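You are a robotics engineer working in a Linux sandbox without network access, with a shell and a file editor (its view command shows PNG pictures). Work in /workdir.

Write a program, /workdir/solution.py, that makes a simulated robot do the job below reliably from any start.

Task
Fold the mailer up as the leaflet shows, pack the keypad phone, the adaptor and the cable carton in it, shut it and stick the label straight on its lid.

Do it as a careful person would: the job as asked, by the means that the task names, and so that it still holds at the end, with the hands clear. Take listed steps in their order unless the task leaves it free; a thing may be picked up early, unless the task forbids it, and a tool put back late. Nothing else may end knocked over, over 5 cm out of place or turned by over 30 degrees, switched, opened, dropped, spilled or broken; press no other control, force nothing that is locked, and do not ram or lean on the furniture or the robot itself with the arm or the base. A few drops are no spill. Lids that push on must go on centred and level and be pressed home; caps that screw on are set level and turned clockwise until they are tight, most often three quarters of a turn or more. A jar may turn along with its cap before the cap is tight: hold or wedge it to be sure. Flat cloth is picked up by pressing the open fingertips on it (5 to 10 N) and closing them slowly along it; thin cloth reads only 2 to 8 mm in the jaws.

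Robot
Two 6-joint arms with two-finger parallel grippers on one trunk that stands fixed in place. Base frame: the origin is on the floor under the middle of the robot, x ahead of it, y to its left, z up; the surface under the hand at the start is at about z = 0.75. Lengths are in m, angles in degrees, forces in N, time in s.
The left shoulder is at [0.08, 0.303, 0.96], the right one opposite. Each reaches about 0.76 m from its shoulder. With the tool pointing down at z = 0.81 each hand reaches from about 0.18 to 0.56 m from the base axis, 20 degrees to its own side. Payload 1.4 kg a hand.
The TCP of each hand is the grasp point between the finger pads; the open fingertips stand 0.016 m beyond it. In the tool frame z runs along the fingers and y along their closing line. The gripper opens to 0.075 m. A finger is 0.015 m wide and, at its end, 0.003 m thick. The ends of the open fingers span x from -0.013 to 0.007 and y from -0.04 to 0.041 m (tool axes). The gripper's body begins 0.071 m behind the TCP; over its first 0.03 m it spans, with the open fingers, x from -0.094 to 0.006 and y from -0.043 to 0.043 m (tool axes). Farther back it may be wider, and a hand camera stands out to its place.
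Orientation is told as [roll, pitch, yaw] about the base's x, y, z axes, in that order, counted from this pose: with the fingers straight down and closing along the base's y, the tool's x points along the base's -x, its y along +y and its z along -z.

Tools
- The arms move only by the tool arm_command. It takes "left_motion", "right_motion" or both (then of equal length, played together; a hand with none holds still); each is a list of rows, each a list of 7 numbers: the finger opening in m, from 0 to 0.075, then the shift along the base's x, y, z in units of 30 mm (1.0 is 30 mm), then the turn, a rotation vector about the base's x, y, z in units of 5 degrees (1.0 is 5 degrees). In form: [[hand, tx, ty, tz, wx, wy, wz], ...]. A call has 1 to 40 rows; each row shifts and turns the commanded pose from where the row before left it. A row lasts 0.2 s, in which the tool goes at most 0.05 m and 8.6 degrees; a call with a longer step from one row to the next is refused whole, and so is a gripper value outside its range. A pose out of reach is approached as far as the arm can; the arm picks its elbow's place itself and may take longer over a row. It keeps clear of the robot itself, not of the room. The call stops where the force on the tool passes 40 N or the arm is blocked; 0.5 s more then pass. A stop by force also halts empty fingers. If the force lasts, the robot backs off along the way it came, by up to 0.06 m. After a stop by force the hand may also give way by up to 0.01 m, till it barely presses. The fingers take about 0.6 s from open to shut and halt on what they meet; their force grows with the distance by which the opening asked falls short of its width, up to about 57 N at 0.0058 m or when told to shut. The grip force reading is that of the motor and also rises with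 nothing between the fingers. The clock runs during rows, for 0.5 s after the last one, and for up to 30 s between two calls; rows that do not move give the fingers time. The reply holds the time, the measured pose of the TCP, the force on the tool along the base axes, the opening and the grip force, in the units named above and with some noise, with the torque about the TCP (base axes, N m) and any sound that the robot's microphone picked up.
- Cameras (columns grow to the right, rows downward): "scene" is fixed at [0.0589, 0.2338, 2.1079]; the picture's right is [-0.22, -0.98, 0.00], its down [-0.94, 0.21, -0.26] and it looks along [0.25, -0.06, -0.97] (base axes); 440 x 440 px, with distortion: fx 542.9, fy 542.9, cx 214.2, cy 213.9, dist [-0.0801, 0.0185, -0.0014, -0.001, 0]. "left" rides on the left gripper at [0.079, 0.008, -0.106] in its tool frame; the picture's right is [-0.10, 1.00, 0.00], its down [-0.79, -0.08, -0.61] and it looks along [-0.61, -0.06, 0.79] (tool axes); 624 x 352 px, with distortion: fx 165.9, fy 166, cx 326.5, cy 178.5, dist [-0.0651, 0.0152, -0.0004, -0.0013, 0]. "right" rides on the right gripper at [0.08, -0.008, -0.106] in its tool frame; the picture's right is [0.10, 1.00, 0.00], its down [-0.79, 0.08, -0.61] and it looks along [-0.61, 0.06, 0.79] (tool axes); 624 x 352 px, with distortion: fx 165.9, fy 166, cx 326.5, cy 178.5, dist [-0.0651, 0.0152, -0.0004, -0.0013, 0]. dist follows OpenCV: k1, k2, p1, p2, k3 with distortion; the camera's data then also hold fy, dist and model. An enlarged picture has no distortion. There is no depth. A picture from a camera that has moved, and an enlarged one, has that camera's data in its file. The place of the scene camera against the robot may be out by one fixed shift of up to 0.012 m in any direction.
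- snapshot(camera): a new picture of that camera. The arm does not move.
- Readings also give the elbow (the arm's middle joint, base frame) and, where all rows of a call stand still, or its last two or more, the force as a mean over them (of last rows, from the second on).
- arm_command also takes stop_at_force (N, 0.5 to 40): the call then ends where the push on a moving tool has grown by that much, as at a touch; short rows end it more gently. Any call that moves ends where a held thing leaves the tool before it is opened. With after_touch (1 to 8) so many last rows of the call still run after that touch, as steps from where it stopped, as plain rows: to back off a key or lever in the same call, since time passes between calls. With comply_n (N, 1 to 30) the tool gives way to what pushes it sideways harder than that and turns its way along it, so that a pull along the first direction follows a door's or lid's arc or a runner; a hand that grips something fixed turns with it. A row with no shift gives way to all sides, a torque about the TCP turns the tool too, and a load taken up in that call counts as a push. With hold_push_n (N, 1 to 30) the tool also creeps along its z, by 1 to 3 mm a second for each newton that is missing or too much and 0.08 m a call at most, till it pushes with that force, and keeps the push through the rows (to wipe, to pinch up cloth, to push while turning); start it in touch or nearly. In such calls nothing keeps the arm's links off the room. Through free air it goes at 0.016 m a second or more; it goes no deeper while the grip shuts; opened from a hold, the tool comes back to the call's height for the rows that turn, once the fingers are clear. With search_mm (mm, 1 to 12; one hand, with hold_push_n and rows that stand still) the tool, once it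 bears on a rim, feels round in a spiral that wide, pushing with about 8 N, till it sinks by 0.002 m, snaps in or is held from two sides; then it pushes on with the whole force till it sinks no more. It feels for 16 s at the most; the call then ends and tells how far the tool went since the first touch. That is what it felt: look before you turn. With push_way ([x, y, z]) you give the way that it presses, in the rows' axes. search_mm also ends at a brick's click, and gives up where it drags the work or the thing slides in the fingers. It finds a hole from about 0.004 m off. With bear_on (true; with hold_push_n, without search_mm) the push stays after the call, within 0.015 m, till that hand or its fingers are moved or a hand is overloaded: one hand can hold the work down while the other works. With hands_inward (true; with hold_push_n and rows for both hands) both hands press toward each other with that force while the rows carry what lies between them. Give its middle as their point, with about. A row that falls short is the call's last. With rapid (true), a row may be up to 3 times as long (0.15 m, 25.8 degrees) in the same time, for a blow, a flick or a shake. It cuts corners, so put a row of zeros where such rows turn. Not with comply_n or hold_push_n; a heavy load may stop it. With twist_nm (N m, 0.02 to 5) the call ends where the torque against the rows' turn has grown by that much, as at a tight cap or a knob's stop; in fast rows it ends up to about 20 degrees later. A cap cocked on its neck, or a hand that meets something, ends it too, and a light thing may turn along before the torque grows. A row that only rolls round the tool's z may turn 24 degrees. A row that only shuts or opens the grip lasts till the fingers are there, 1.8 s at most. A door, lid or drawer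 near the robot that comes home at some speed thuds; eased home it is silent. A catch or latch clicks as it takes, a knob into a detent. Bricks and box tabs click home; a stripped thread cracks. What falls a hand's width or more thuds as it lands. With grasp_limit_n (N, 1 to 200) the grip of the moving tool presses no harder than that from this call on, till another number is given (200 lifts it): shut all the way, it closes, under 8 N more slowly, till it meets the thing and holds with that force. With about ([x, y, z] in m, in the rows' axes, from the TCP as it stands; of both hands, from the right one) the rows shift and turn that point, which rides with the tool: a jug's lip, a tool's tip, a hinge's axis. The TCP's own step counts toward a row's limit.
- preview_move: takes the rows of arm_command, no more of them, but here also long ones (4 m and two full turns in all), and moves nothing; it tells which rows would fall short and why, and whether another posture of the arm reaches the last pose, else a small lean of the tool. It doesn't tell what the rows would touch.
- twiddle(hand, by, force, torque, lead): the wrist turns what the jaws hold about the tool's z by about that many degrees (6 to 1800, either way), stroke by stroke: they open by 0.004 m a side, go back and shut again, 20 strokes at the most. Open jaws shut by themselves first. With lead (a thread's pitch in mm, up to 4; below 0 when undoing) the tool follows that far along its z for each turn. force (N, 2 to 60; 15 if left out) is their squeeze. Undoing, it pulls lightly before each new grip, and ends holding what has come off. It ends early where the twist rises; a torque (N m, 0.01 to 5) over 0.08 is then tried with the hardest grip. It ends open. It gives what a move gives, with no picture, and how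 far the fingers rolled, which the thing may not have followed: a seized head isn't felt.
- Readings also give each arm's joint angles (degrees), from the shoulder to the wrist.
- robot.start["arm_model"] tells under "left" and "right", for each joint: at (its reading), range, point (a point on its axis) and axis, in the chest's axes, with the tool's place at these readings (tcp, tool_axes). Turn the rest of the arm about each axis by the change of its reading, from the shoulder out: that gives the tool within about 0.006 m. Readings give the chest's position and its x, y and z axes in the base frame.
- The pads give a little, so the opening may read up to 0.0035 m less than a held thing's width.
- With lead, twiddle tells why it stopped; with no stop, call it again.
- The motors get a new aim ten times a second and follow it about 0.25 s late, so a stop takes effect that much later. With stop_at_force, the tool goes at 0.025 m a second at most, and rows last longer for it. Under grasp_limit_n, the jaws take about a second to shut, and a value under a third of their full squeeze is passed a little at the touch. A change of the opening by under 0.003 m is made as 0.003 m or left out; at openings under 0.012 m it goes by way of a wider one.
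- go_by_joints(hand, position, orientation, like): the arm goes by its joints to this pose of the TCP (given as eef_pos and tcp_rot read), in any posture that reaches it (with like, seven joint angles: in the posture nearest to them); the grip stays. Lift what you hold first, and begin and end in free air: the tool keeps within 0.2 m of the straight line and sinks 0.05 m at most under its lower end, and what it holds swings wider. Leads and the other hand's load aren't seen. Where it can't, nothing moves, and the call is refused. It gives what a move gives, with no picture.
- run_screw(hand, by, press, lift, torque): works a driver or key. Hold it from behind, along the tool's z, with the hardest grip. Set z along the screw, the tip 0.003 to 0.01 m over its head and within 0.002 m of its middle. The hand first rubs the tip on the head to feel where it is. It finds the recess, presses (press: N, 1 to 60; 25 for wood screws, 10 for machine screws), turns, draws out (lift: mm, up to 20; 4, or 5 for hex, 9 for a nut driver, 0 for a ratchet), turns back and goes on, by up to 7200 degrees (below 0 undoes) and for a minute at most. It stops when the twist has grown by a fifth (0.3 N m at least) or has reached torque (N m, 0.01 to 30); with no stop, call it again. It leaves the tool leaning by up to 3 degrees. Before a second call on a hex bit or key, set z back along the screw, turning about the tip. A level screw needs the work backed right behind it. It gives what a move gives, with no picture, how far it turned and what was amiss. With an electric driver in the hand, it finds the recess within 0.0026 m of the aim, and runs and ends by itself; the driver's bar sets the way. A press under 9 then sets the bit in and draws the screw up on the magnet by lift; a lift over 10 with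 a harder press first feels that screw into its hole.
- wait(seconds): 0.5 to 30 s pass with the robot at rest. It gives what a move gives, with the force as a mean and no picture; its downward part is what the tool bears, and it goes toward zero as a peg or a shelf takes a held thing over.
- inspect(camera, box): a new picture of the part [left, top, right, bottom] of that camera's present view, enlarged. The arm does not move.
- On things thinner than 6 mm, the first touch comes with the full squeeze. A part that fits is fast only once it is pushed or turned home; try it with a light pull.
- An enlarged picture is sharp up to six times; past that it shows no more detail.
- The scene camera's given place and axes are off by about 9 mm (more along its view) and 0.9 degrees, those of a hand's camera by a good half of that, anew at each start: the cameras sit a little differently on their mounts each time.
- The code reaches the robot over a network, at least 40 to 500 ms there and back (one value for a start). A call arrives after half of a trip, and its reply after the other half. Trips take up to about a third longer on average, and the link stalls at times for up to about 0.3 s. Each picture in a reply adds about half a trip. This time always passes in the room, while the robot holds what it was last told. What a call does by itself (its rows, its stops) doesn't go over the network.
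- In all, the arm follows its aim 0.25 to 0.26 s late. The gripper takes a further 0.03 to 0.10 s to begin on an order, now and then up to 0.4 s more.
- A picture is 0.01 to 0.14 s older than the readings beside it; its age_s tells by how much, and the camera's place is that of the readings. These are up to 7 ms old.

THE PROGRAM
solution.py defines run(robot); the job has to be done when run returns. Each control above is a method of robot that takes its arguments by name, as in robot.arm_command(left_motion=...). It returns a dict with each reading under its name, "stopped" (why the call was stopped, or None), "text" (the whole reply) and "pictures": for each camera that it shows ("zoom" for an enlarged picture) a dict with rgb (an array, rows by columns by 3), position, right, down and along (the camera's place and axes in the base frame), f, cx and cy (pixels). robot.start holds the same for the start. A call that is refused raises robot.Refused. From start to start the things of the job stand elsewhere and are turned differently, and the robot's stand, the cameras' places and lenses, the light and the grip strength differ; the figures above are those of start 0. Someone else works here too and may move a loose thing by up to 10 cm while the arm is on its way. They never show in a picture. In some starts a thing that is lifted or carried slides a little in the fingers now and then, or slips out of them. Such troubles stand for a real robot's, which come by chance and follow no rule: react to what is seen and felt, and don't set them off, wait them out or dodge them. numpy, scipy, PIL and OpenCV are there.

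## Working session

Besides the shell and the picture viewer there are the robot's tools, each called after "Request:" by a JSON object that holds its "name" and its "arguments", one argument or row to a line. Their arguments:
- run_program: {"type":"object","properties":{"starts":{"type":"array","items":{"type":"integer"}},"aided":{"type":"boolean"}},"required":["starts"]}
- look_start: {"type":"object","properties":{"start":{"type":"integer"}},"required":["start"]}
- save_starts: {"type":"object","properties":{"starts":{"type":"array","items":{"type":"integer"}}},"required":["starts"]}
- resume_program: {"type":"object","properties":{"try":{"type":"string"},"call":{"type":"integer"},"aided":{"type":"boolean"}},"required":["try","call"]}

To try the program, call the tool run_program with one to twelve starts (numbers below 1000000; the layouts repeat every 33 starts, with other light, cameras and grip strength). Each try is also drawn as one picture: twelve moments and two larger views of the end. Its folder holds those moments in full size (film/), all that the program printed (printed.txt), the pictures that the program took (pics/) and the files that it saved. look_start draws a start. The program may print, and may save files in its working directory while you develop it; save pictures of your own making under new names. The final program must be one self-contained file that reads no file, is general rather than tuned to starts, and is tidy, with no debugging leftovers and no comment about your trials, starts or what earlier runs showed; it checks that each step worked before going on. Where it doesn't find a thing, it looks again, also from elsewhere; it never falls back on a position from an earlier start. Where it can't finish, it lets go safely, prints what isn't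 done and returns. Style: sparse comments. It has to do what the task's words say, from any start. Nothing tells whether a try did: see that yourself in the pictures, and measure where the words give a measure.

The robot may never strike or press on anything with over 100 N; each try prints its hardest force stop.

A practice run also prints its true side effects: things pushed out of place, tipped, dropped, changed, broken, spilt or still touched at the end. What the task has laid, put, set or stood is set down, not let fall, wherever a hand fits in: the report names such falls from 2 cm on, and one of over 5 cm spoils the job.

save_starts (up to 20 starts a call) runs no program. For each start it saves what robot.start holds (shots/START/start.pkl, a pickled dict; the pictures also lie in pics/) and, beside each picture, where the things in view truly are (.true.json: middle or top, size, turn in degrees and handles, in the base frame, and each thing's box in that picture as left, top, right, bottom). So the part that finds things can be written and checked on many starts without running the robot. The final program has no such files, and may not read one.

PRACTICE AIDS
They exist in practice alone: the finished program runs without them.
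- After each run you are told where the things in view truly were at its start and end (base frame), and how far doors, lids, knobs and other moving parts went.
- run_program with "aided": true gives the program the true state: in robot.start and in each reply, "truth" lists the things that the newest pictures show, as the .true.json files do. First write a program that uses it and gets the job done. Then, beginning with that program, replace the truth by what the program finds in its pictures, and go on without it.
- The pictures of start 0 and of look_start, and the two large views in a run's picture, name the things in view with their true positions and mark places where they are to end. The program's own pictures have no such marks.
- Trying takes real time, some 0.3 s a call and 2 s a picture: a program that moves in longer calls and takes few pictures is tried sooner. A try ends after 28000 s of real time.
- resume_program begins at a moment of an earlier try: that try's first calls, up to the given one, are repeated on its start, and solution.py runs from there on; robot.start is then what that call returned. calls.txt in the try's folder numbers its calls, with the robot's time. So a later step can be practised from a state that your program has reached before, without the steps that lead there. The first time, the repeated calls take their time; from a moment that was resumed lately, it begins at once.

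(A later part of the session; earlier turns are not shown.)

View /workdir/runs/095_start4/film.png

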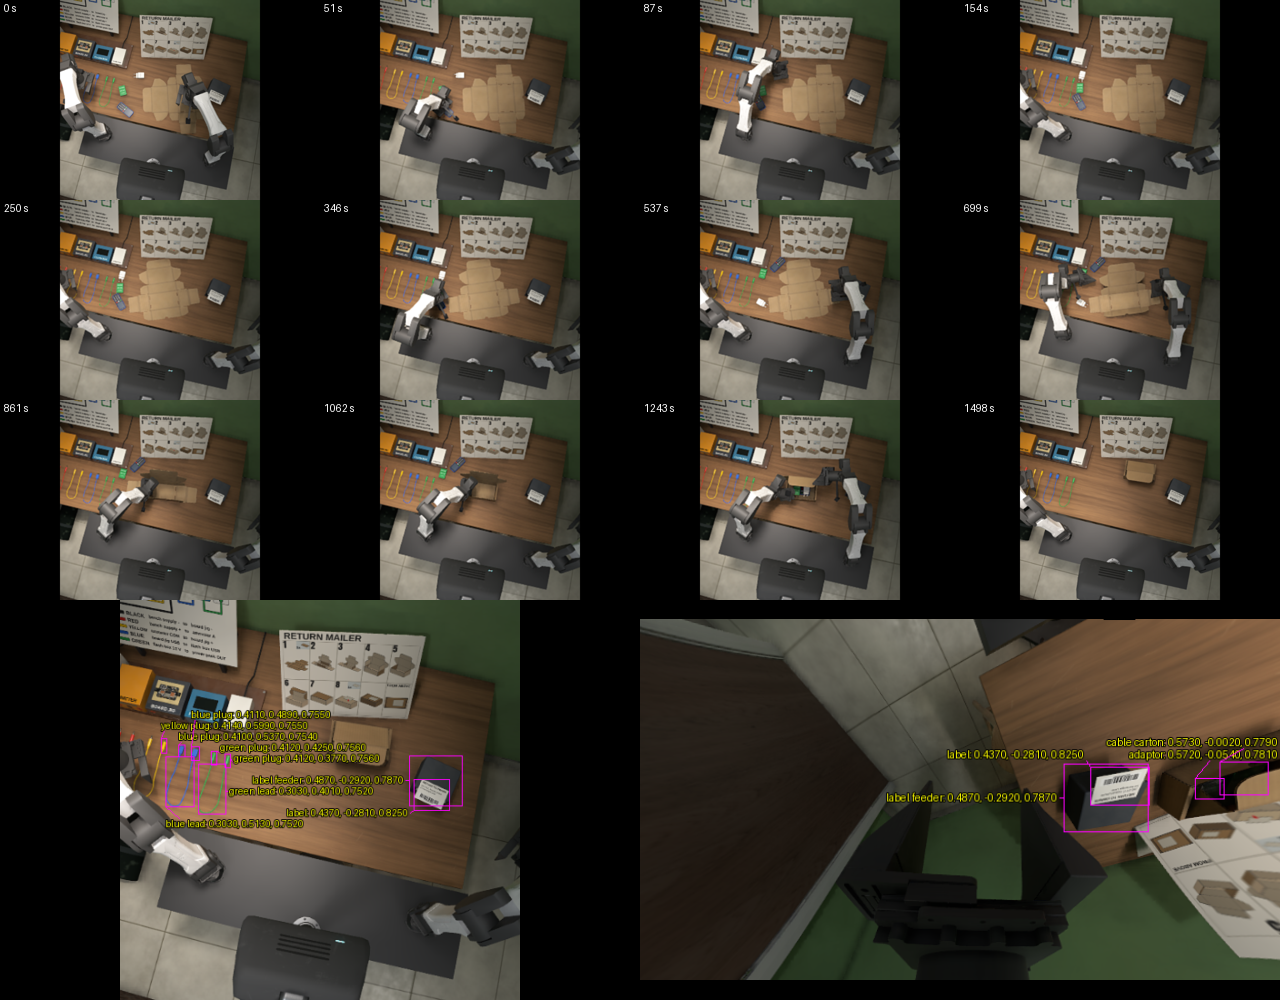

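```bash
cd /workdir && for s in 2 17 115 117 122 126 128 129 130; do echo "=== $s"; awk '/ckpt fold_flaps/{f=1} /#### shut/{f=0} f' runs/095_start$s/log.txt | sed -E 's/ (lbe|lfe|liw|low|lwt|rbe|rfe|riw|row|rwt|fw)=[-0-9]+//g' | cut -c1-130 | head -n $([ $s = 122 ] && echo 90 || echo 17); done
```

```text
=== 2
== ckpt fold_flaps call 654
655 shut_lid+4 L[46 15 237] F[0 0 0] w43 m[3 -4 1] 0 bw=89 llwg=88 rlwg=93 tf=60
656 follow+5 L[47 13 198] F[4 -4 2] w43 m[3 -4 1] 0 bw=89 llwg=88 rlwg=93 tf=60
657 follow+5 L[48 12 199] F[0 0 -2] w43 m[3 -4 1] 0 bw=89 llwg=88 rlwg=93 tf=60
658 follow+5 L[48 10 203] F[2 -1 1] w43 m[3 -4 1] 0 bw=89 llwg=88 rlwg=93 tf=60
659 follow+5 L[32 10 184] F[3 -3 2] w43 m[3 -4 1] 0 bw=90 llwg=88 l=3 rlwg=93 tf=75
660 follow+5 L[20 10 166] F[2 -2 2] w43 m[3 -4 1] 0 bw=91 llwg=88 l=8 rlwg=93 tf=94
661 follow+5 L[10 10 149] F[2 -3 3] w43 m[3 -4 1] 0 bw=91 llwg=88 l=13 rlwg=93 tf=107
662 follow+5 L[5 9 135] F[1 -3 3] w43 m[3 -4 1] 0 bw=91 llwg=88 l=18 rlwg=93 tf=117
663 follow+5 L[-4 8 116] F[-1 1 6] w41 g3 m[3 -4 1] 0 bw=91 llwg=88 l=31 rlwg=93 tf=123
  [664] STOP stopped in row 2 (left hand): the held thing left the tool; the commanded pose is now the measured one [-0.8, -0.2, 1
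665 recover+7 R[-216 -521 214] F[0 0 -1] w75 m[3 -4 1] 0 bw=91 llwg=88 l=44 rlwg=93 tf=122
666 move+23 L[-12 9 104] F[0 -1 3] w42 m[3 -4 1] 0 bw=91 llwg=88 l=44 rlwg=93 tf=123
666 follow+5 L[-12 9 104] F[0 -1 3] w42 m[3 -4 1] 0 bw=91 llwg=88 l=44 rlwg=93 tf=123
667 follow+5 L[-17 10 91] F[-2 -2 4] w42 g3 m[3 -4 1] 0 bw=91 llwg=88 l=55 rlwg=93 tf=124
668 follow+5 L[-21 9 80] F[-1 1 4] w42 g3 m[3 -4 1] 0 bw=91 llwg=88 l=63 rlwg=93 tf=123
669 follow+5 L[-23 8 77] F[-1 2 5] w42 g3 m[3 -4 1] 0 bw=91 llwg=89 l=66 rlwg=93 tf=122
=== 17
== ckpt fold_flaps call 524
525 shut_lid+4 L[48 12 234] F[-3 3 -1] w43 m[7 -10 1] -2 bw=89 llwg=92 rlwg=90 tf=62
526 follow+5 L[48 13 194] F[3 -3 2] w43 m[7 -10 1] -2 bw=89 llwg=92 rlwg=90 tf=69
527 follow+5 L[49 12 199] F[-3 3 -3] w43 m[7 -10 1] -2 bw=89 llwg=92 rlwg=90 tf=62
528 follow+5 L[51 12 200] F[3 -4 1] w43 m[7 -10 1] -2 bw=89 llwg=92 rlwg=90 tf=62
529 follow+5 L[50 11 200] F[1 -1 -1] w43 m[7 -10 1] -2 bw=89 llwg=92 rlwg=90 tf=62
530 follow+5 L[33 11 180] F[2 -2 2] w43 m[7 -10 1] -2 bw=90 llwg=92 l=4 rlwg=90 tf=82
531 follow+5 L[20 12 165] F[3 -3 4] w43 m[7 -10 1] -2 bw=91 llwg=92 l=10 rlwg=90 tf=95
532 follow+5 L[10 11 148] F[2 -3 3] w43 m[7 -10 1] -2 bw=91 llwg=92 l=17 rlwg=90 tf=109
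533 follow+5 L[3 11 134] F[1 -1 3] w43 m[7 -10 1] -2 bw=91 llwg=92 l=21 rlwg=90 tf=117
534 follow+5 L[-3 9 117] F[-1 1 6] w44 g3 m[7 -10 1] -2 bw=91 llwg=92 l=30 rlwg=90 tf=122
535 follow+5 L[-15 9 101] F[-1 -1 5] w44 g2 m[7 -10 1] -2 bw=91 llwg=92 l=47 rlwg=90 tf=120
536 follow+5 L[-24 11 83] F[-1 2 4] w44 g3 m[7 -10 1] -2 bw=91 llwg=92 l=64 rlwg=90 tf=115
537 follow+5 L[-24 9 74] F[0 0 3] w43 g2 m[10 -12 1] -1 bw=91 llwg=92 l=71 rlwg=90 tf=114
538 press_lid+6 L[-30 9 70] F[1 -1 6] w47 m[9 -11 1] -1 bw=91 llwg=92 l=75 rlwg=90 tf=102
539 press_lid+6 L[-39 11 67] F[0 2 4] w55 m[-4 -9 1] 0 bw=91 llwg=92 l=82 rlwg=90 tf=96
540 press_lid+6 L[-41 12 64] F[-1 2 5] w55 m[-5 -8 1] 0 bw=91 llwg=92 l=89 rlwg=90 tf=90
=== 115
== ckpt fold_flaps call 490
491 shut_lid+4 L[49 17 235] F[-3 3 -2] w43 m[4 2 1] 1 bw=89 llwg=90 rlwg=93 tf=64
492 follow+5 L[50 15 201] F[1 0 1] w43 m[4 2 1] 1 bw=89 llwg=90 rlwg=93 tf=64
493 follow+5 L[48 11 196] F[0 -1 0] w43 m[4 2 1] 1 bw=89 llwg=90 rlwg=93 tf=64
494 follow+5 L[47 10 196] F[0 1 -1] w43 m[4 2 1] 1 bw=89 llwg=90 rlwg=93 tf=64
495 follow+5 L[50 7 203] F[0 1 -1] w43 m[4 2 1] 1 bw=89 llwg=90 rlwg=93 tf=64
496 follow+5 L[34 10 182] F[4 -3 2] w43 m[4 2 1] 1 bw=90 llwg=90 l=3 rlwg=93 tf=80
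497 follow+5 L[22 10 166] F[2 -2 3] w43 m[4 2 1] 1 bw=91 llwg=90 l=8 rlwg=93 tf=94
498 follow+5 L[12 9 149] F[1 0 3] w43 m[4 2 1] 1 bw=91 llwg=90 l=13 rlwg=93 tf=109
499 follow+5 L[6 9 136] F[2 -1 4] w43 m[4 2 1] 1 bw=91 llwg=90 l=18 rlwg=93 tf=117
500 follow+5 L[-4 8 117] F[0 0 6] w43 g3 m[4 2 1] 1 bw=91 llwg=90 l=32 rlwg=93 tf=121
501 follow+5 L[-18 8 95] F[2 -3 4] w44 g4 m[4 2 1] 1 bw=91 llwg=90 l=53 rlwg=93 tf=117
502 follow+5 L[-22 8 83] F[2 -3 3] w44 g4 m[4 2 1] 1 bw=91 llwg=90 l=63 rlwg=93 tf=116
503 follow+5 L[-24 8 76] F[0 0 2] w43 g3 m[4 2 1] 1 bw=91 llwg=90 l=69 rlwg=93 tf=116
504 press_lid+6 L[-29 11 74] F[1 0 4] w46 m[4 2 1] 1 bw=91 llwg=90 l=73 rlwg=93 tf=101
505 press_lid+6 L[-39 11 71] F[0 1 3] w56 m[-4 4 1] 2 bw=91 llwg=90 l=80 rlwg=93 tf=98
506 press_lid+6 L[-40 12 63] F[-1 1 3] w56 m[-4 4 1] 2 bw=91 llwg=90 l=91 rlwg=93 tf=88
=== 117
== ckpt fold_flaps call 574
575 shut_lid+4 L[45 14 235] F[-2 3 -2] w43 m[9 0 1] 1 bw=89 llwg=90 rlwg=89 tf=60
576 follow+5 L[45 14 197] F[5 -3 2] w43 m[9 0 1] 1 bw=89 llwg=90 rlwg=89 tf=62
577 follow+5 L[47 13 199] F[-2 2 -2] w43 m[9 0 1] 1 bw=89 llwg=90 rlwg=89 tf=60
578 follow+5 L[48 10 203] F[0 1 0] w43 m[9 0 1] 1 bw=89 llwg=90 rlwg=89 tf=60
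579 follow+5 L[32 12 183] F[2 -1 2] w43 m[9 0 1] 1 bw=90 llwg=90 l=3 rlwg=89 tf=77
580 follow+5 L[20 12 167] F[2 -2 3] w43 m[9 0 1] 1 bw=91 llwg=90 l=8 rlwg=89 tf=93
581 follow+5 L[10 11 149] F[3 -2 4] w43 m[9 0 1] 1 bw=91 llwg=90 l=15 rlwg=89 tf=108
582 follow+5 L[4 10 134] F[1 -1 3] w43 m[9 0 1] 1 bw=91 llwg=90 l=20 rlwg=89 tf=118
583 follow+5 L[-4 9 117] F[-1 1 5] w43 m[9 0 1] 1 bw=91 llwg=90 l=30 rlwg=89 tf=123
584 follow+5 L[-15 9 102] F[1 0 4] w44 g3 m[9 0 1] 1 bw=91 llwg=90 l=45 rlwg=89 tf=121
585 follow+5 L[-25 10 83] F[0 -2 4] w44 g3 m[9 0 1] 1 bw=91 llwg=90 l=64 rlwg=89 tf=115
586 follow+5 L[-27 9 73] F[0 1 4] w44 g3 m[9 0 1] 1 bw=91 llwg=90 l=71 rlwg=89 tf=114
587 press_lid+6 L[-35 11 73] F[0 1 4] w46 m[7 1 1] 2 bw=91 llwg=90 l=74 rlwg=89 tf=101
588 press_lid+6 L[-45 14 67] F[0 1 2] w56 m[-3 4 1] 3 bw=91 llwg=90 l=84 rlwg=89 tf=95
589 press_lid+6 L[-46 14 63] F[-1 1 3] w56 m[-3 4 1] 3 bw=91 llwg=90 l=91 rlwg=89 tf=88
590 press_lid+6 L[-44 13 62] F[0 -3 15] w56 m[-3 4 1] 3 bw=91 llwg=90 l=91 rlwg=89 tf=88
=== 122
== ckpt fold_flaps call 558
559 shut_lid+4 L[44 13 233] F[-5 4 -3] w43 m[9 1 1] 1 bw=89 llwg=92 rlwg=93 tf=64
560 follow+5 L[44 12 194] F[3 -3 2] w43 m[9 1 1] 1 bw=89 llwg=92 rlwg=93 tf=64
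561 follow+5 L[47 11 199] F[2 -2 0] w43 m[9 1 1] 1 bw=89 llwg=92 rlwg=93 tf=64
562 follow+5 L[33 11 184] F[2 -3 3] w43 m[9 1 1] 1 bw=90 llwg=92 l=2 rlwg=93 tf=74
563 follow+5 L[20 11 166] F[3 -3 2] w43 m[9 1 1] 1 bw=90 llwg=92 l=6 rlwg=93 tf=91
564 follow+5 L[15 11 157] F[2 -1 6] w43 m[9 1 1] 1 bw=91 llwg=92 l=9 rlwg=93 tf=98
565 follow+5 L[11 10 154] F[0 1 13] w43 m[9 1 1] 1 bw=91 llwg=92 l=10 rlwg=93 tf=99
566 follow+5 L[16 10 151] F[-4 1 23] w43 g2 m[9 1 3] 1 t1 bw=90 llwg=92 l=11 rlwg=93 tf=105
567 follow+5 L[12 10 147] F[-2 0 22] w43 g3 m[9 1 2] 1 t1 bw=90 llwg=92 l=13 rlwg=93 tf=112
568 follow+5 L[12 10 143] F[-3 3 20] w44 g5 m[9 1 2] 1 bw=90 llwg=92 l=14 rlwg=92 tf=122
569 follow+5 L[3 10 120] F[0 2 9] w43 g3 m[15 1 24] 1 t25 llwg=92 l=63 rlwg=92 tf=104
570 follow+5 L[-33 17 60] F[-1 1 2] w43 m[52 1 1] -0 llwg=91 l=77 rlwg=92 tf=100
571 follow+5 L[-31 13 66] F[0 2 -1] w43 m[52 1 1] -0 llwg=91 l=77 rlwg=92 tf=100
572 follow+5 L[-24 7 76] F[1 -2 -1] w43 m[52 1 1] -0 llwg=91 l=77 rlwg=92 tf=100
573 press_lid+6 L[-58 21 57] F[-2 1 0] w46 m[52 1 1] -0 llwg=91 l=77 rlwg=92 tf=100
574 press_lid+6 L[-62 19 61] F[0 0 0] w56 m[52 1 1] -0 llwg=91 l=77 rlwg=92 tf=100
575 press_lid+6 L[-62 19 55] F[-3 2 0] w56 m[52 1 1] -0 llwg=91 l=77 rlwg=92 tf=100
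576 press_lid+6 L[-61 19 42] F[-1 1 1] w56 m[52 1 1] -0 llwg=91 l=77 rlwg=92 tf=100
577 press_lid+7 L[-76 27 21] F[-1 -1 1] w56 m[52 1 1] -0 llwg=91 l=77 rlwg=92 tf=100
578 let_go+3 L[-45 13 151] F[-1 0 0] w56 m[52 1 1] -0 llwg=91 l=77 rlwg=92 tf=100
   ~park l[ 6 -1  4]
   .measure 0.31 (0.438 0.088 6) err [9 1 1] 1 t0 {'back': 91.0, 'lid': 76.0} [90.0, 76.8, 89.5]
   track [438.  88.] 6.2 {} True
580 seen m[9 1 1] 1 
   .see_folds tuck 110/100 left wing 90/91 right wing 75/92
581 press_lid+3 L[-33 13 127] F[0 0 1] w47 m[9 1 1] 1 llwg=91 l=77 rlwg=92 tf=100
582 press_lid+6 L[-55 20 60] F[1 0 3] w47 m[9 1 1] 1 bw=91 llwg=91 l=87 tf=93
583 press_lid+6 L[-60 20 63] F[-3 2 2] w56 m[9 1 1] 1 bw=91 llwg=91 l=88 tf=92
584 press_lid+6 L[-61 20 59] F[-3 3 3] w56 m[9 1 1] 1 bw=91 llwg=91 l=91 tf=88
585 press_lid+6 L[-60 19 58] F[-1 -1 14] w56 m[9 1 1] 1 bw=91 llwg=91 l=92 tf=88
586 press_lid+7 L[-61 20 57] F[-1 -1 22] w56 m[9 1 1] 1 bw=91 llwg=91 l=92 tf=88
587 let_go+3 L[-47 13 148] F[0 0 -1] w56 m[9 1 1] 1 llwg=91 l=92 rlwg=92 tf=88
   ~park l[5 0 5]
   .measure 0.34 (0.438 0.088 6) err [10  1  1] 0 t0 {'back': 91.0, 'lid': 91.2} [91.1, 91.5, 89.3]
   track [438.  88.] 6.5 {} True
589 seen m[10 1 1] 0 
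=== 126
== ckpt fold_flaps call 567
568 shut_lid+4 L[43 18 236] F[-4 5 -3] w43 m[0 2 1] 0 bw=89 llwg=90 rlwg=90 tf=62
569 follow+5 L[46 16 205] F[1 -1 0] w43 m[0 2 1] 0 bw=89 llwg=90 rlwg=90 tf=62
570 follow+5 L[48 12 201] F[-2 3 0] w43 m[0 2 1] 0 bw=89 llwg=90 rlwg=90 tf=62
571 follow+5 L[49 12 200] F[-1 2 -1] w43 m[0 2 1] 0 bw=89 llwg=90 rlwg=90 tf=62
572 follow+5 L[49 12 203] F[-1 1 -1] w43 m[0 2 1] 0 bw=89 llwg=90 rlwg=90 tf=62
573 follow+5 L[32 11 181] F[2 -2 4] w43 m[0 2 1] 0 bw=90 llwg=90 l=4 rlwg=90 tf=78
574 follow+5 L[21 11 166] F[3 -2 3] w43 m[0 2 1] 0 bw=91 llwg=90 l=9 rlwg=90 tf=92
575 follow+5 L[10 11 148] F[2 0 4] w43 m[0 2 1] 0 bw=91 llwg=90 l=13 rlwg=90 tf=109
576 follow+5 L[5 10 134] F[1 -1 4] w43 m[0 2 1] 0 bw=91 llwg=90 l=19 rlwg=90 tf=118
577 follow+5 L[-4 8 116] F[1 -1 4] w41 g3 m[0 1 1] 0 bw=91 llwg=90 l=32 rlwg=90 tf=125
578 follow+5 L[-17 8 99] F[0 -2 4] w42 g3 m[0 1 1] 0 bw=91 llwg=90 l=49 rlwg=90 tf=121
579 follow+5 L[-24 8 84] F[-1 0 4] w42 g3 m[0 1 1] 0 bw=91 llwg=90 l=63 rlwg=90 tf=118
580 follow+5 L[-26 8 76] F[2 -2 2] w42 g3 m[0 1 1] 0 bw=91 llwg=90 l=70 rlwg=90 tf=118
581 press_lid+6 L[-34 10 73] F[1 1 5] w45 g3 m[-3 3 1] 1 bw=91 llwg=90 l=75 rlwg=90 tf=104
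582 press_lid+6 L[-42 11 69] F[0 1 3] w56 m[-12 3 1] 2 bw=91 llwg=90 l=81 rlwg=90 tf=98
583 press_lid+6 L[-42 12 62] F[-1 2 3] w56 m[-12 3 1] 2 bw=91 llwg=90 l=91 rlwg=90 tf=88
=== 128
== ckpt fold_flaps call 524
525 shut_lid+4 L[47 16 234] F[-3 3 -2] w43 m[1 7 1] 1 bw=89 llwg=91 rlwg=92 tf=62
526 follow+5 L[48 14 197] F[5 -3 1] w43 m[1 7 1] 1 bw=89 llwg=91 rlwg=92 tf=62
527 follow+5 L[49 12 198] F[-1 3 -2] w43 m[1 7 1] 1 bw=89 llwg=91 rlwg=92 tf=62
528 follow+5 L[50 10 201] F[2 -1 0] w43 m[1 7 1] 1 bw=89 llwg=91 rlwg=92 tf=62
529 follow+5 L[33 9 184] F[4 -4 2] w43 m[1 7 1] 1 bw=90 llwg=91 l=3 rlwg=92 tf=74
530 follow+5 L[20 9 166] F[3 -2 2] w43 m[1 7 1] 1 bw=91 llwg=91 l=8 rlwg=92 tf=92
531 follow+5 L[11 9 149] F[2 0 3] w43 m[1 7 1] 1 bw=91 llwg=91 l=13 rlwg=92 tf=107
532 follow+5 L[6 9 134] F[1 -2 3] w43 m[1 7 1] 1 bw=91 llwg=91 l=18 rlwg=92 tf=118
533 follow+5 L[-4 8 114] F[2 -1 5] w44 g4 m[1 7 1] 1 bw=91 llwg=91 l=32 rlwg=92 tf=123
534 follow+5 L[-15 9 100] F[1 -2 5] w44 g3 m[1 7 1] 1 bw=91 llwg=91 l=46 rlwg=92 tf=121
535 follow+5 L[-23 9 84] F[1 -2 3] w44 g3 m[1 7 1] 1 bw=91 llwg=91 l=62 rlwg=92 tf=117
536 follow+5 L[-26 9 75] F[1 0 2] w44 g4 m[1 7 1] 1 bw=91 llwg=91 l=69 rlwg=92 tf=116
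537 press_lid+6 L[-34 10 73] F[2 0 4] w47 m[0 7 1] 1 bw=91 llwg=91 l=73 rlwg=92 tf=102
538 press_lid+6 L[-47 14 69] F[-1 2 1] w56 m[-6 8 1] 1 bw=91 llwg=91 l=82 rlwg=92 tf=96
539 press_lid+6 L[-47 14 62] F[-2 2 3] w56 m[-6 8 1] 1 bw=91 llwg=91 l=91 rlwg=92 tf=88
540 press_lid+6 L[-47 13 61] F[-1 -2 13] w56 m[-6 8 1] 1 bw=91 llwg=91 l=91 rlwg=92 tf=88
=== 129
== ckpt fold_flaps call 557
558 shut_lid+4 L[48 14 237] F[-3 4 -3] w45 m[-8 1 1] 0 bw=89 llwg=90 rlwg=91 tf=62
559 follow+5 L[49 12 197] F[3 -3 1] w45 m[-8 1 1] 0 bw=89 llwg=90 rlwg=91 tf=63
560 follow+5 L[51 10 206] F[-2 2 -3] w45 m[-8 1 1] 0 bw=89 llwg=90 rlwg=91 tf=62
561 follow+5 L[50 10 204] F[0 -2 1] w45 m[-8 1 1] 0 bw=89 llwg=90 rlwg=91 tf=62
562 follow+5 L[32 11 182] F[2 -2 2] w45 m[-8 1 1] 0 bw=90 llwg=90 l=4 rlwg=91 tf=79
563 follow+5 L[20 11 166] F[1 -1 3] w45 m[-8 1 1] 0 bw=91 llwg=90 l=9 rlwg=91 tf=94
564 follow+5 L[10 10 148] F[2 -2 4] w45 m[-8 1 1] 0 bw=91 llwg=90 l=12 rlwg=91 tf=110
565 follow+5 L[6 9 135] F[3 -2 7] w42 m[-8 1 1] 0 bw=91 llwg=90 l=18 rlwg=91 tf=120
566 follow+5 L[-4 8 117] F[1 -1 6] w42 g3 m[-8 1 1] 0 bw=91 llwg=90 l=31 rlwg=91 tf=124
567 follow+5 L[-16 8 100] F[1 -2 4] w42 g4 m[-8 1 1] 0 bw=91 llwg=90 l=48 rlwg=91 tf=121
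568 follow+5 L[-25 8 83] F[-1 -1 4] w42 g3 m[-8 1 1] 0 bw=91 llwg=90 l=64 rlwg=91 tf=117
569 follow+5 L[-26 8 74] F[0 -1 3] w42 g3 m[-8 1 1] 0 bw=91 llwg=90 l=70 rlwg=91 tf=117
570 press_lid+6 L[-35 9 73] F[0 2 5] w45 m[-11 1 1] -0 bw=91 llwg=90 l=74 rlwg=91 tf=102
571 press_lid+6 L[-41 10 72] F[0 0 3] w56 m[-14 1 1] -0 bw=91 llwg=90 l=79 rlwg=91 tf=99
572 press_lid+6 L[-43 11 64] F[0 2 2] w56 m[-14 1 1] -0 bw=91 llwg=90 l=91 rlwg=91 tf=89
573 press_lid+6 L[-42 10 62] F[0 -1 12] w56 m[-14 1 1] -0 bw=91 llwg=90 l=91 rlwg=91 tf=88
=== 130
== ckpt fold_flaps call 595
596 shut_lid+4 L[47 13 236] F[-4 3 -1] w43 m[1 -1 1] -1 bw=89 llwg=88 rlwg=89 tf=61
597 follow+5 L[46 12 197] F[2 -2 0] w43 m[1 -1 1] -1 bw=89 llwg=88 rlwg=89 tf=61
598 follow+5 L[48 10 203] F[-1 1 -1] w43 m[1 -1 1] -1 bw=89 llwg=88 rlwg=89 tf=61
599 follow+5 L[34 10 186] F[4 -2 2] w43 m[1 -1 1] -1 bw=90 llwg=88 l=2 rlwg=89 tf=75
600 follow+5 L[20 10 165] F[2 -3 3] w43 m[1 -1 1] -1 bw=91 llwg=88 l=7 rlwg=89 tf=94
601 follow+5 L[12 10 155] F[3 0 3] w43 m[1 -1 1] -1 bw=91 llwg=88 l=11 rlwg=89 tf=103
602 follow+5 L[4 9 130] F[1 0 4] w43 m[1 -1 1] -1 bw=91 llwg=88 l=20 rlwg=89 tf=119
603 follow+5 L[-3 8 114] F[0 -1 5] w43 g2 m[1 -1 1] -1 bw=91 llwg=88 l=30 rlwg=89 tf=125
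604 follow+5 L[-13 9 103] F[0 0 4] w44 g3 m[1 -1 1] -1 bw=91 llwg=88 l=43 rlwg=89 tf=123
605 follow+5 L[-25 9 84] F[0 -2 4] w44 g4 m[1 -1 1] -1 bw=91 llwg=88 l=62 rlwg=89 tf=116
606 follow+5 L[-27 9 72] F[-2 -1 4] w44 g4 m[1 -1 1] -1 bw=91 llwg=89 l=71 rlwg=89 tf=115
607 follow+5 L[-26 10 73] F[-1 -1 3] w43 g3 m[1 -1 1] -1 bw=91 llwg=89 l=71 rlwg=89 tf=115
608 press_lid+6 L[-34 10 73] F[1 -1 4] w46 m[0 -1 1] -1 bw=91 llwg=89 l=73 rlwg=89 tf=102
609 press_lid+6 L[-47 13 69] F[0 0 1] w57 m[-11 0 1] -1 bw=91 llwg=89 l=82 rlwg=89 tf=97
610 press_lid+6 L[-48 13 63] F[-1 1 3] w57 m[-11 0 1] -1 bw=91 llwg=89 l=90 rlwg=89 tf=89
611 press_lid+6 L[-47 12 61] F[-1 -1 13] w56 m[-11 0 1] -1 bw=91 llwg=89 l=91 rlwg=89 tf=88
```

```bash
cd /workdir && sed -n 532,716p runs/095_start124/log.txt | sed -E 's/ (lbe|lfe|liw|low|lwt|rbe|rfe|riw|row|rwt)=(8|9)[0-9]//g' | cut -c1-150
```

```text
459 #### m[-2 4 1] 0 
== ckpt pack_all call 459
460 hold_fron+4 L[-54 48 130] F[-1 0 -1] w26 m[-2 4 1] 0 bw=89 fw=89
461 follow+5 L[-54 47 76] F[1 0 0] w26 m[-2 4 1] 0 bw=89 fw=89
462 follow+5 L[-54 46 77] F[1 1 0] w26 m[-2 4 1] 0 bw=89 fw=89
463 hold_fron+6 L[-54 45 45] F[0 1 -1] w26 m[-2 4 1] 0 bw=89 fw=89
464 hold_fron+7 L[-54 45 45] F[0 0 0] w2 g52 m[-2 4 2] 0 bw=89 fw=89
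465 hold_fron+8 L[-58 49 40] F[-1 4 24] w2 g52 m[-2 4 2] 0 bw=89 fw=90
   .measure 0.22 (0.398 0.061 6) err [-1  3  2] 0 t0 {'back': 89.0, 'lid': -1.4} [89.2, -1.3, 89.5]
   .measure 0.22 (0.398 0.060 6) err [-1  4  2] 0 t0 {'back': 89.0, 'lid': -1.4} [89.2, -1.3, 89.5]
   track [398.  61.] 5.8 {} True
467 seen m[-1 3 2] 0 bw=89 fw=90
   .carry True
468 fold_tuck+2 R[60 -129 220] F[-3 -1 0] w50 m[-1 3 2] 0 bw=89 fw=90
469 follow+5 R[60 -94 200] F[2 -1 0] w50 m[-1 3 2] 0 bw=89 fw=90
470 fold_tuck+4 R[59 -57 202] F[-4 0 -1] w22 m[-1 3 2] 0 bw=89 fw=90
471 follow+5 R[45 -57 197] F[3 -2 -1] w22 g2 m[1 4 2] 2 t1 bw=90 fw=90 l=2 tf=11
472 follow+5 R[31 -59 190] F[0 0 1] w23 g7 m[1 4 1] 2 bw=90 fw=90 l=4 tf=32
473 follow+5 R[27 -60 180] F[3 -3 0] w23 g6 m[2 4 1] 2 fw=90 l=2 tf=60
474 follow+5 R[26 -62 167] F[2 -3 1] w23 g4 m[2 5 1] 2 fw=90 tf=85
475 follow+5 R[30 -64 155] F[1 -5 3] w22 g2 m[2 5 1] 2 fw=90 tf=106
476 follow+5 R[33 -65 147] F[-2 -5 2] w22 g3 m[3 5 1] 3 fw=90 tf=120
  [477] STOP stopped in row 4 (right hand): the held thing left the tool; the commanded pose is now the measured one [-0.2, 0.9, 0.0] [-1.3, -1.6, 1.5
478 recover+7 L[-54 49 39] F[0 3 24] w2 g52 m[4 6 2] 2 fw=90 l=2 tf=104
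479 move+23 R[28 -56 178] F[-1 2 -1] w29 m[4 6 2] 2 fw=90 l=2 tf=61
479 fold_tuck+7 R[28 -56 178] F[-1 2 -1] w29 m[4 6 2] 2 fw=90 l=2 tf=61
480 fold_tuck+8 R[30 -139 201] F[-1 0 1] w29 m[4 6 2] 2 bw=90 fw=90 l=2
   ~park r[ 0  0 -1]
   .measure 0.26 (0.402 0.063 8) err [0 4 2] 0 t0 {'back': 89.0, 'lid': 2.0} [89.7, 1.6, 89.5]
   track [402.  63.] 7.6 {} True
482 seen m[0 4 2] 0 bw=90 fw=90 l=2
   .carry True
483 fold_wing+2 R[76 -169 145] F[-3 1 0] w0 m[0 3 2] 0 bw=90 fw=90 l=2
484 fold_wing+3 R[85 -122 115] F[0 0 0] w0 m[0 3 2] 0 bw=90 fw=90
485 follow+5 R[34 -118 114] F[4 -1 -1] w0 m[-1 2 4] -1 t2 fw=91 rlwg=23
486 follow+5 R[20 -114 115] F[3 -1 0] w0 m[-2 2 4] -1 t2 fw=91 rlwg=44
487 follow+5 R[12 -106 117] F[-2 -2 1] w0 m[-2 2 4] -1 t2 fw=91 rlwg=63
488 follow+5 R[12 -87 113] F[3 -1 -1] w0 m[-2 2 2] -1 fw=89 rlwg=93
489 follow+5 R[23 -71 115] F[2 -1 0] w0 m[-2 2 2] -1 fw=89 l=-2 rlwg=120
490 follow+5 R[33 -56 115] F[0 -1 1] w0 m[-2 2 2] -1 fw=89 l=-4 rlwg=146 tf=61
491 follow+5 R[49 -52 119] F[-2 -1 0] w0 m[-2 2 2] -1 fw=89 l=-5 rlwg=166 tf=61
492 follow+5 R[58 -50 123] F[-4 -1 1] w0 m[-2 2 1] -1 fw=89 l=-8 rlwg=172 tf=61
493 fold_wing+7 R[40 -144 115] F[-2 1 0] w0 m[-2 2 2] -1 fw=89 rlwg=90
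   ~park r[-1  1  0]
495 release+2 L[-54 43 45] F[1 0 -3] w2 g52 m[-2 1 2] -1 bw=89 fw=89
496 release+3 L[-55 43 46] F[0 0 0] w26 m[-2 1 1] -2 bw=89 fw=89
497 let_go+3 L[-58 116 122] F[-1 0 -1] w26 m[-2 1 1] -2 bw=89 fw=89 tf=61
   ~park l[ 4 -2  5]
499 hold_fron+4 R[-52 -45 131] F[-2 -1 0] w26 m[-2 1 1] -2 bw=89 fw=89 rlwg=90 tf=61
500 follow+5 R[-54 -44 77] F[0 0 1] w26 m[-2 1 1] -2 bw=89 fw=89 rlwg=90 tf=61
501 hold_fron+6 R[-54 -44 45] F[-1 -1 1] w26 m[-2 1 1] -2 bw=89 fw=89 rlwg=90
502 hold_fron+7 R[-55 -44 45] F[-1 0 2] w2 g52 m[-1 2 1] 0 bw=89 fw=90 rlwg=90
503 hold_fron+8 R[-58 -48 39] F[0 -1 21] w2 g52 m[-1 2 1] 0 bw=89 fw=90 rlwg=90
   .measure 0.20 (0.403 0.037 6) err [ 1 28  1] 2 t0 {'back': 89.0, 'lid': -2.6} [89.4, -1.2, 89.7]
   .measure 0.25 (0.403 0.038 7) err [ 1 27  1] 1 t0 {'back': 89.0, 'lid': -2.6} [89.4, -1.1, 89.7]
   track [403.  38.] 6.6 {} True
505 seen m[1 27 1] 1 bw=89 fw=90 rlwg=90
   .carry True
506 fold_wing+2 L[75 173 140] F[1 2 1] w0 m[1 27 1] 1 bw=89 fw=90 rlwg=90
507 fold_wing+3 L[86 127 110] F[0 0 1] w0 m[1 27 1] 1 fw=90 rlwg=90
508 follow+5 L[42 125 112] F[3 2 0] w0 m[-1 29 4] 2 t2 fw=91 llwg=12
509 follow+5 L[37 123 115] F[6 4 -1] w0 m[-3 30 4] 3 t3 fw=91 llwg=12 rlwg=89
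510 follow+5 L[34 121 116] F[7 4 1] w0 m[-3 30 4] 4 t3 fw=91 llwg=11 rlwg=89
511 follow+5 L[32 120 117] F[7 6 1] w0 m[-4 30 4] 4 t3 fw=91 llwg=11 rlwg=89
512 follow+5 L[32 113 119] F[6 8 2] w0 m[-5 30 4] 5 t3 fw=91 llwg=4 rlwg=89
513 follow+5 L[32 113 119] F[6 9 5] w0 m[-5 30 4] 5 t3 fw=91 llwg=4 rlwg=89
514 follow+5 L[32 112 118] F[8 9 3] w0 m[-5 30 4] 5 t3 fw=91 llwg=4 rlwg=89
515 follow+5 L[32 112 118] F[8 10 4] w0 m[-5 30 4] 5 t3 fw=91 llwg=4 rlwg=88
516 follow+5 L[29 93 121] F[8 10 1] w0 m[-6 29 4] 5 t3 fw=91 llwg=8 l=18 rlwg=88
517 follow+5 L[28 93 120] F[5 8 4] w0 m[-6 29 4] 5 t3 fw=91 llwg=8 l=18 rlwg=88
518 follow+5 L[28 93 120] F[6 9 3] w0 m[-6 29 4] 5 t3 fw=91 llwg=8 l=18 rlwg=88
519 follow+5 L[28 93 120] F[5 9 3] w0 m[-6 29 4] 5 t3 fw=91 llwg=8 l=18 rlwg=88
520 follow+5 L[41 78 125] F[7 11 3] w0 m[-6 29 4] 5 t3 fw=91 llwg=25 l=18 rlwg=88
521 follow+5 L[41 79 122] F[5 9 5] w0 m[-6 29 3] 5 t2 fw=91 llwg=25 l=20 rlwg=88
522 follow+5 L[41 79 121] F[6 10 5] w0 m[-6 29 3] 5 t1 fw=90 llwg=25 l=21 rlwg=88
523 follow+5 L[41 79 121] F[5 10 5] w0 m[-6 29 3] 5 t1 fw=90 llwg=25 l=21 rlwg=88
524 follow+5 L[58 78 119] F[6 15 5] w0 m[-6 27 2] 4 t1 fw=90 llwg=41 l=21 rlwg=88
525 follow+5 L[58 79 118] F[3 12 5] w0 m[-6 27 2] 4 fw=90 llwg=41 l=22 rlwg=88
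526 follow+5 L[59 79 118] F[5 13 5] w0 m[-6 27 2] 4 fw=90 llwg=41 l=22 rlwg=88
527 follow+5 L[59 79 118] F[6 12 4] w0 m[-6 27 2] 4 fw=90 llwg=41 l=22 rlwg=88
528 follow+5 L[71 78 117] F[1 18 8] w0 m[-3 23 1] 2 fw=90 llwg=50 l=22 rlwg=89
529 follow+5 L[72 79 117] F[2 16 8] w0 m[-3 23 1] 2 fw=90 llwg=50 l=22 rlwg=89
530 follow+5 L[72 78 117] F[2 15 7] w0 m[-3 23 1] 2 fw=90 llwg=50 l=22 rlwg=89
531 follow+5 L[72 78 117] F[3 17 6] w0 m[-3 23 1] 2 fw=90 llwg=50 l=22 rlwg=89
532 follow+5 L[77 76 113] F[1 12 4] w0 m[-2 23 1] 2 fw=90 llwg=50 l=22 rlwg=89
533 follow+5 L[77 76 114] F[1 13 5] w0 m[-2 23 1] 2 fw=90 llwg=50 l=22 rlwg=89
534 follow+5 L[77 76 114] F[1 14 5] w0 m[-2 23 1] 2 fw=90 llwg=50 l=22 rlwg=89
535 follow+5 L[77 76 113] F[1 12 5] w0 m[-2 23 1] 2 fw=90 llwg=50 l=22 rlwg=89
536 fold_wing+7 L[40 149 112] F[-3 -1 0] w0 m[-7 24 1] 4 fw=90 llwg=26 rlwg=88
   ~park l[ 4 -3  4]
538 release+2 R[-56 -21 47] F[-2 -2 0] w2 g52 m[-6 27 2] 3 t1 bw=91 fw=90 l=10 rlwg=88
539 release+3 R[-49 -17 50] F[0 -1 -2] w26 m[-5 28 1] 3 bw=91 fw=90 l=8 rlwg=88 tf=48
540 let_go+3 R[-49 -88 125] F[0 1 -2] w26 m[-5 28 1] 3 bw=91 fw=90 l=8 rlwg=88 tf=48
   ~park r[ 0 -1  0]
   .measure 0.16 (0.368 0.057 9) err [28  4  1] 1 t0 {'back': 89.0, 'lid': -4.4} [90.7, 8.4, 90.0]
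   .measure 0.15 (0.395 0.061 8) err [0 4 1] 2 t0 {'back': 89.0, 'lid': 4.2} [90.7, 8.4, 90.0]
   track [368.  57.] 8.6 {} True
543 seen m[28 4 1] 1 llwg=26
   .see_folds tuck 65/48 right wing 85/88 left wing 110/26
#### fold_flaps call 543 t=797 real 2419
543 #### m[28 4 1] 1 llwg=26
== ckpt fold_flaps call 543
544 shut_lid+4 L[51 13 234] F[-2 3 -2] w42 m[28 4 1] 1 bw=91 fw=90 llwg=26 l=8 rlwg=88 tf=48
545 follow+5 L[50 13 197] F[3 -3 1] w42 m[28 4 1] 1 bw=91 fw=90 llwg=26 l=9 rlwg=88 tf=54
546 follow+5 L[53 12 199] F[-2 3 -2] w42 m[28 4 1] 1 bw=91 fw=90 llwg=26 l=9 rlwg=88 tf=54
547 follow+5 L[53 11 201] F[0 1 -1] w42 m[28 4 1] 1 bw=91 fw=90 llwg=26 l=9 rlwg=88 tf=54
548 follow+5 L[34 12 182] F[2 -2 1] w42 m[28 4 1] 1 bw=91 fw=90 llwg=26 l=14 rlwg=88 tf=65
549 follow+5 L[21 11 166] F[2 -2 2] w42 m[28 4 1] 1 bw=91 fw=90 llwg=26 l=19 rlwg=88 tf=75
550 follow+5 L[11 10 154] F[1 -2 6] w42 m[28 4 1] 1 bw=91 fw=90 llwg=26 l=24 rlwg=88 tf=80
551 follow+5 L[-5 11 142] F[-5 -1 12] w42 m[28 4 1] 1 fw=90 llwg=24 l=35 rlwg=88 tf=80
552 follow+5 L[-6 10 104] F[-2 0 4] w42 m[59 3 1] 0 fw=90 llwg=-3 l=63 rlwg=88 tf=69
553 follow+5 L[-18 8 93] F[1 -1 2] w42 m[59 3 1] 0 fw=90 llwg=-3 l=62 rlwg=88 tf=67
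554 follow+5 L[-20 7 86] F[1 -2 2] w42 m[59 3 1] 0 fw=90 llwg=-3 l=62 rlwg=88 tf=67
555 follow+5 L[-24 7 76] F[1 1 3] w42 m[59 3 1] 0 fw=90 llwg=-3 l=62 rlwg=88 tf=72
556 press_lid+6 L[-53 21 58] F[0 1 0] w46 m[59 3 2] 0 fw=90 l=33 rlwg=88 tf=61
557 press_lid+6 L[-58 19 62] F[-1 2 0] w55 m[59 3 2] 0 fw=90 l=33 rlwg=88 tf=61
558 press_lid+6 L[-58 18 56] F[-2 2 0] w55 m[59 3 2] 0 fw=90 l=33 rlwg=88 tf=61
559 press_lid+6 L[-58 18 42] F[0 0 0] w55 m[59 3 2] 0 fw=90 l=33 tf=61
560 press_lid+7 L[-68 26 21] F[0 1 0] w55 m[59 3 2] 0 fw=90 l=33 tf=61
561 let_go+3 L[-44 14 150] F[0 0 -1] w55 m[59 3 2] 0 fw=90 llwg=6 l=28 rlwg=88 tf=52
   ~park l[ 4 -4  3]
   .measure 0.12 (0.420 0.061 3) err [7 8 2] 6 t0 {'back': 91.0, 'lid': 23.8} [91.2, 28.3, 90.0]
   .measure 0.16 (0.447 0.070 9) err [-21   3   2] 0 t0 {'back': 91.0, 'lid': 38.6} [91.2, 28.3, 90.0]
   track [447.  70.] 8.9 {} True
564 seen m[-21 3 2] 0 llwg=6
   .see_folds tuck 40/52 left wing 80/6 right wing 85/88
565 shut_lid+4 L[-33 14 199] F[-2 1 0] w42 m[-21 3 2] 0 bw=91 fw=90 llwg=6 l=28 rlwg=88 tf=52
566 follow+5 L[-33 14 163] F[2 -2 0] w42 m[-21 3 2] 0 bw=91 fw=90 llwg=6 l=30 rlwg=88 tf=58
567 follow+5 L[-32 12 164] F[0 1 0] w42 m[-21 3 2] 0 bw=91 fw=90 llwg=6 l=30 rlwg=88 tf=58
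568 follow+5 L[-32 12 164] F[0 0 -1] w42 m[-21 3 2] 0 bw=91 fw=90 llwg=6 l=30 rlwg=88 tf=58
569 follow+5 L[-29 12 166] F[2 -2 0] w42 m[-21 3 2] 0 bw=91 fw=90 llwg=6 l=30 rlwg=88 tf=58
570 follow+5 L[-8 11 110] F[-1 -1 3] w42 m[22 2 1] -2 bw=91 fw=90 llwg=5 l=56 rlwg=88 tf=76
571 follow+5 L[-15 10 100] F[1 -2 2] w42 m[22 2 1] -2 fw=90 l=60 rlwg=88 tf=80
572 follow+5 L[-20 10 89] F[0 0 1] w42 m[22 2 1] -2 fw=90 llwg=-6 l=67 rlwg=88 tf=80
573 follow+5 L[-23 9 81] F[1 0 2] w42 m[22 2 1] -2 fw=90 llwg=-12 l=71 rlwg=89 tf=80
574 follow+5 L[-25 9 78] F[0 1 3] w43 m[22 2 1] -2 fw=90 llwg=-12 l=73 rlwg=89 tf=78
575 press_lid+6 L[-45 15 65] F[0 2 2] w48 m[11 6 1] 0 fw=90 llwg=-22 l=84 rlwg=89 tf=61
576 press_lid+6 L[-49 15 69] F[-1 3 3] w56 m[11 6 1] 0 fw=90 llwg=-23 l=85 rlwg=89 tf=58
577 press_lid+6 L[-49 14 70] F[1 1 7] w56 m[11 6 1] 0 fw=90 llwg=-23 l=85 rlwg=89 tf=51
578 press_lid+6 L[-49 14 68] F[-1 1 13] w55 m[11 6 1] 0 fw=90 llwg=-24 l=86 rlwg=89 tf=42
579 press_lid+7 L[-50 15 66] F[-3 1 23] w55 m[11 6 1] 0 fw=90 llwg=-25 l=87 rlwg=89 tf=31
580 let_go+3 L[-46 16 151] F[0 0 -1] w55 m[10 6 2] 1 fw=91 llwg=-3 l=52 rlwg=89 tf=47
   ~park l[ 4 -3  3]
   .measure 0.21 (0.458 0.073 9) err [-1  4  2] 1 t0 {'back': 91.0, 'lid': 52.6} [90.7, 51.9, 90.9]
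   .measure 0.25 (0.459 0.073 10) err [-2  4  2] 0 t0 {'back': 91.0, 'lid': 54.0} [90.7, 51.9, 90.9]
   track [459.  73.] 9.9 {} True
583 seen m[-2 4 2] 0 
   .see_folds tuck 45/47 left wing -10/-3 right wing 90/89
584 shut_lid+4 L[-54 14 169] F[-2 4 -1] w45 m[-2 4 2] 0 fw=91 llwg=-3 l=52 rlwg=89 tf=47
585 follow+5 L[-54 13 132] F[0 0 1] w45 m[-2 4 2] 0 fw=91 llwg=-3 l=52 rlwg=89 tf=47
586 follow+5 L[-52 12 133] F[-2 2 -1] w45 m[-2 4 2] 0 fw=91 llwg=-3 l=52 rlwg=89 tf=47
587 follow+5 L[-50 11 133] F[-1 3 0] w45 m[-2 4 2] 0 fw=91 llwg=-3 l=52 rlwg=89 tf=47
588 follow+5 L[-20 10 88] F[0 -1 2] w45 m[25 3 1] -1 fw=91 llwg=-8 l=68 rlwg=89 tf=71
589 follow+5 L[-23 10 78] F[1 -2 1] w42 m[26 4 1] -1 fw=91 llwg=-14 l=74 rlwg=89 tf=72
590 follow+5 L[-24 10 77] F[0 -1 1] w42 m[26 4 1] -1 fw=91 llwg=-14 l=75 rlwg=89 tf=71
591 press_lid+6 L[-45 14 65] F[-1 1 2] w48 m[20 6 1] 0 fw=91 llwg=-23 l=85 rlwg=89 tf=58
592 press_lid+6 L[-50 14 69] F[2 0 4] w56 m[21 5 1] 0 fw=91 llwg=-23 l=85 rlwg=89 tf=56
593 press_lid+6 L[-49 14 70] F[-2 1 6] w56 m[21 5 1] 0 fw=91 llwg=-24 l=86 rlwg=89 tf=51
594 press_lid+6 L[-49 14 68] F[-1 -1 12] w56 m[21 5 1] 0 fw=91 llwg=-24 l=87 rlwg=89 tf=42
595 press_lid+7 L[-50 14 66] F[-2 -1 22] w56 m[21 5 1] 0 fw=91 llwg=-25 l=87 rlwg=89 tf=33
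596 let_go+3 L[-46 15 149] F[-1 0 -1] w56 m[20 6 2] 0 fw=91 llwg=-3 l=53 rlwg=89 tf=47
   ~park l[ 5 -3  3]
   .measure 0.25 (0.479 0.078 10) err [-1  5  2] -0 t0 {'back': 91.0, 'lid': 54.0} [90.7, 53.2, 91.1]
   track [479.  78.] 10.3 {} True
598 seen m[-1 5 2] -0 
   .see_folds tuck 45/47 left wing -10/-3 right wing 90/89
599 shut_lid+4 L[-53 14 168] F[-1 2 0] w42 m[-1 5 2] -0 fw=91 llwg=-3 l=53 rlwg=89 tf=47
600 follow+5 L[-53 14 131] F[1 0 1] w42 m[-1 5 2] -0 fw=91 llwg=-3 l=53 rlwg=89 tf=47
601 follow+5 L[-51 12 134] F[1 -1 -1] w42 m[-1 5 2] -0 fw=91 llwg=-3 l=53 rlwg=89 tf=47
602 follow+5 L[-51 12 133] F[0 0 0] w42 m[-1 5 2] -0 fw=91 llwg=-3 l=53 rlwg=89 tf=47
603 follow+5 L[-50 12 134] F[-1 1 -1] w42 m[-1 5 2] -0 fw=91 llwg=-3 l=53 rlwg=89 tf=47
604 follow+5 L[-21 10 88] F[-2 1 1] w42 m[24 3 1] -1 fw=91 llwg=-9 l=69 rlwg=89 tf=70
605 follow+5 L[-22 10 78] F[1 -2 1] w42 m[28 3 1] -2 fw=91 llwg=-14 l=74 rlwg=89 tf=70
606 follow+5 L[-23 10 77] F[1 -1 1] w42 m[28 3 1] -2 fw=91 llwg=-14 l=75 rlwg=89 tf=69
607 press_lid+6 L[-46 15 64] F[-1 1 2] w48 m[20 7 1] 1 fw=91 llwg=-23 l=85 rlwg=89 tf=58
608 press_lid+6 L[-50 15 68] F[-1 1 3] w56 m[20 7 1] 1 fw=91 llwg=-23 l=86 rlwg=89 tf=56
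609 press_lid+6 L[-50 15 70] F[-2 2 6] w56 m[20 7 1] 1 fw=91 llwg=-24 l=86 rlwg=89 tf=51
610 press_lid+6 L[-50 14 68] F[-1 -2 14] w55 m[20 7 1] 1 fw=91 llwg=-24 l=87 rlwg=89 tf=41
611 press_lid+7 L[-51 15 66] F[-3 -2 23] w55 m[20 7 1] 1 fw=91 llwg=-25 l=87 rlwg=89 tf=34
612 let_go+3 L[-46 16 148] F[0 0 -1] w56 m[20 7 2] 1 fw=91 llwg=-3 l=54 rlwg=89 tf=47
   ~park l[ 4 -4  5]
   .measure 0.27 (0.498 0.083 11) err [1 5 2] -0 t0 {'back': 91.0, 'lid': 53.4} [90.7, 53.6, 91.1]
   track [498.  83.] 11.4 {} True
614 seen m[1 5 2] -0 
   .see_folds tuck 40/47 left wing -10/-3 right wing 90/89
```

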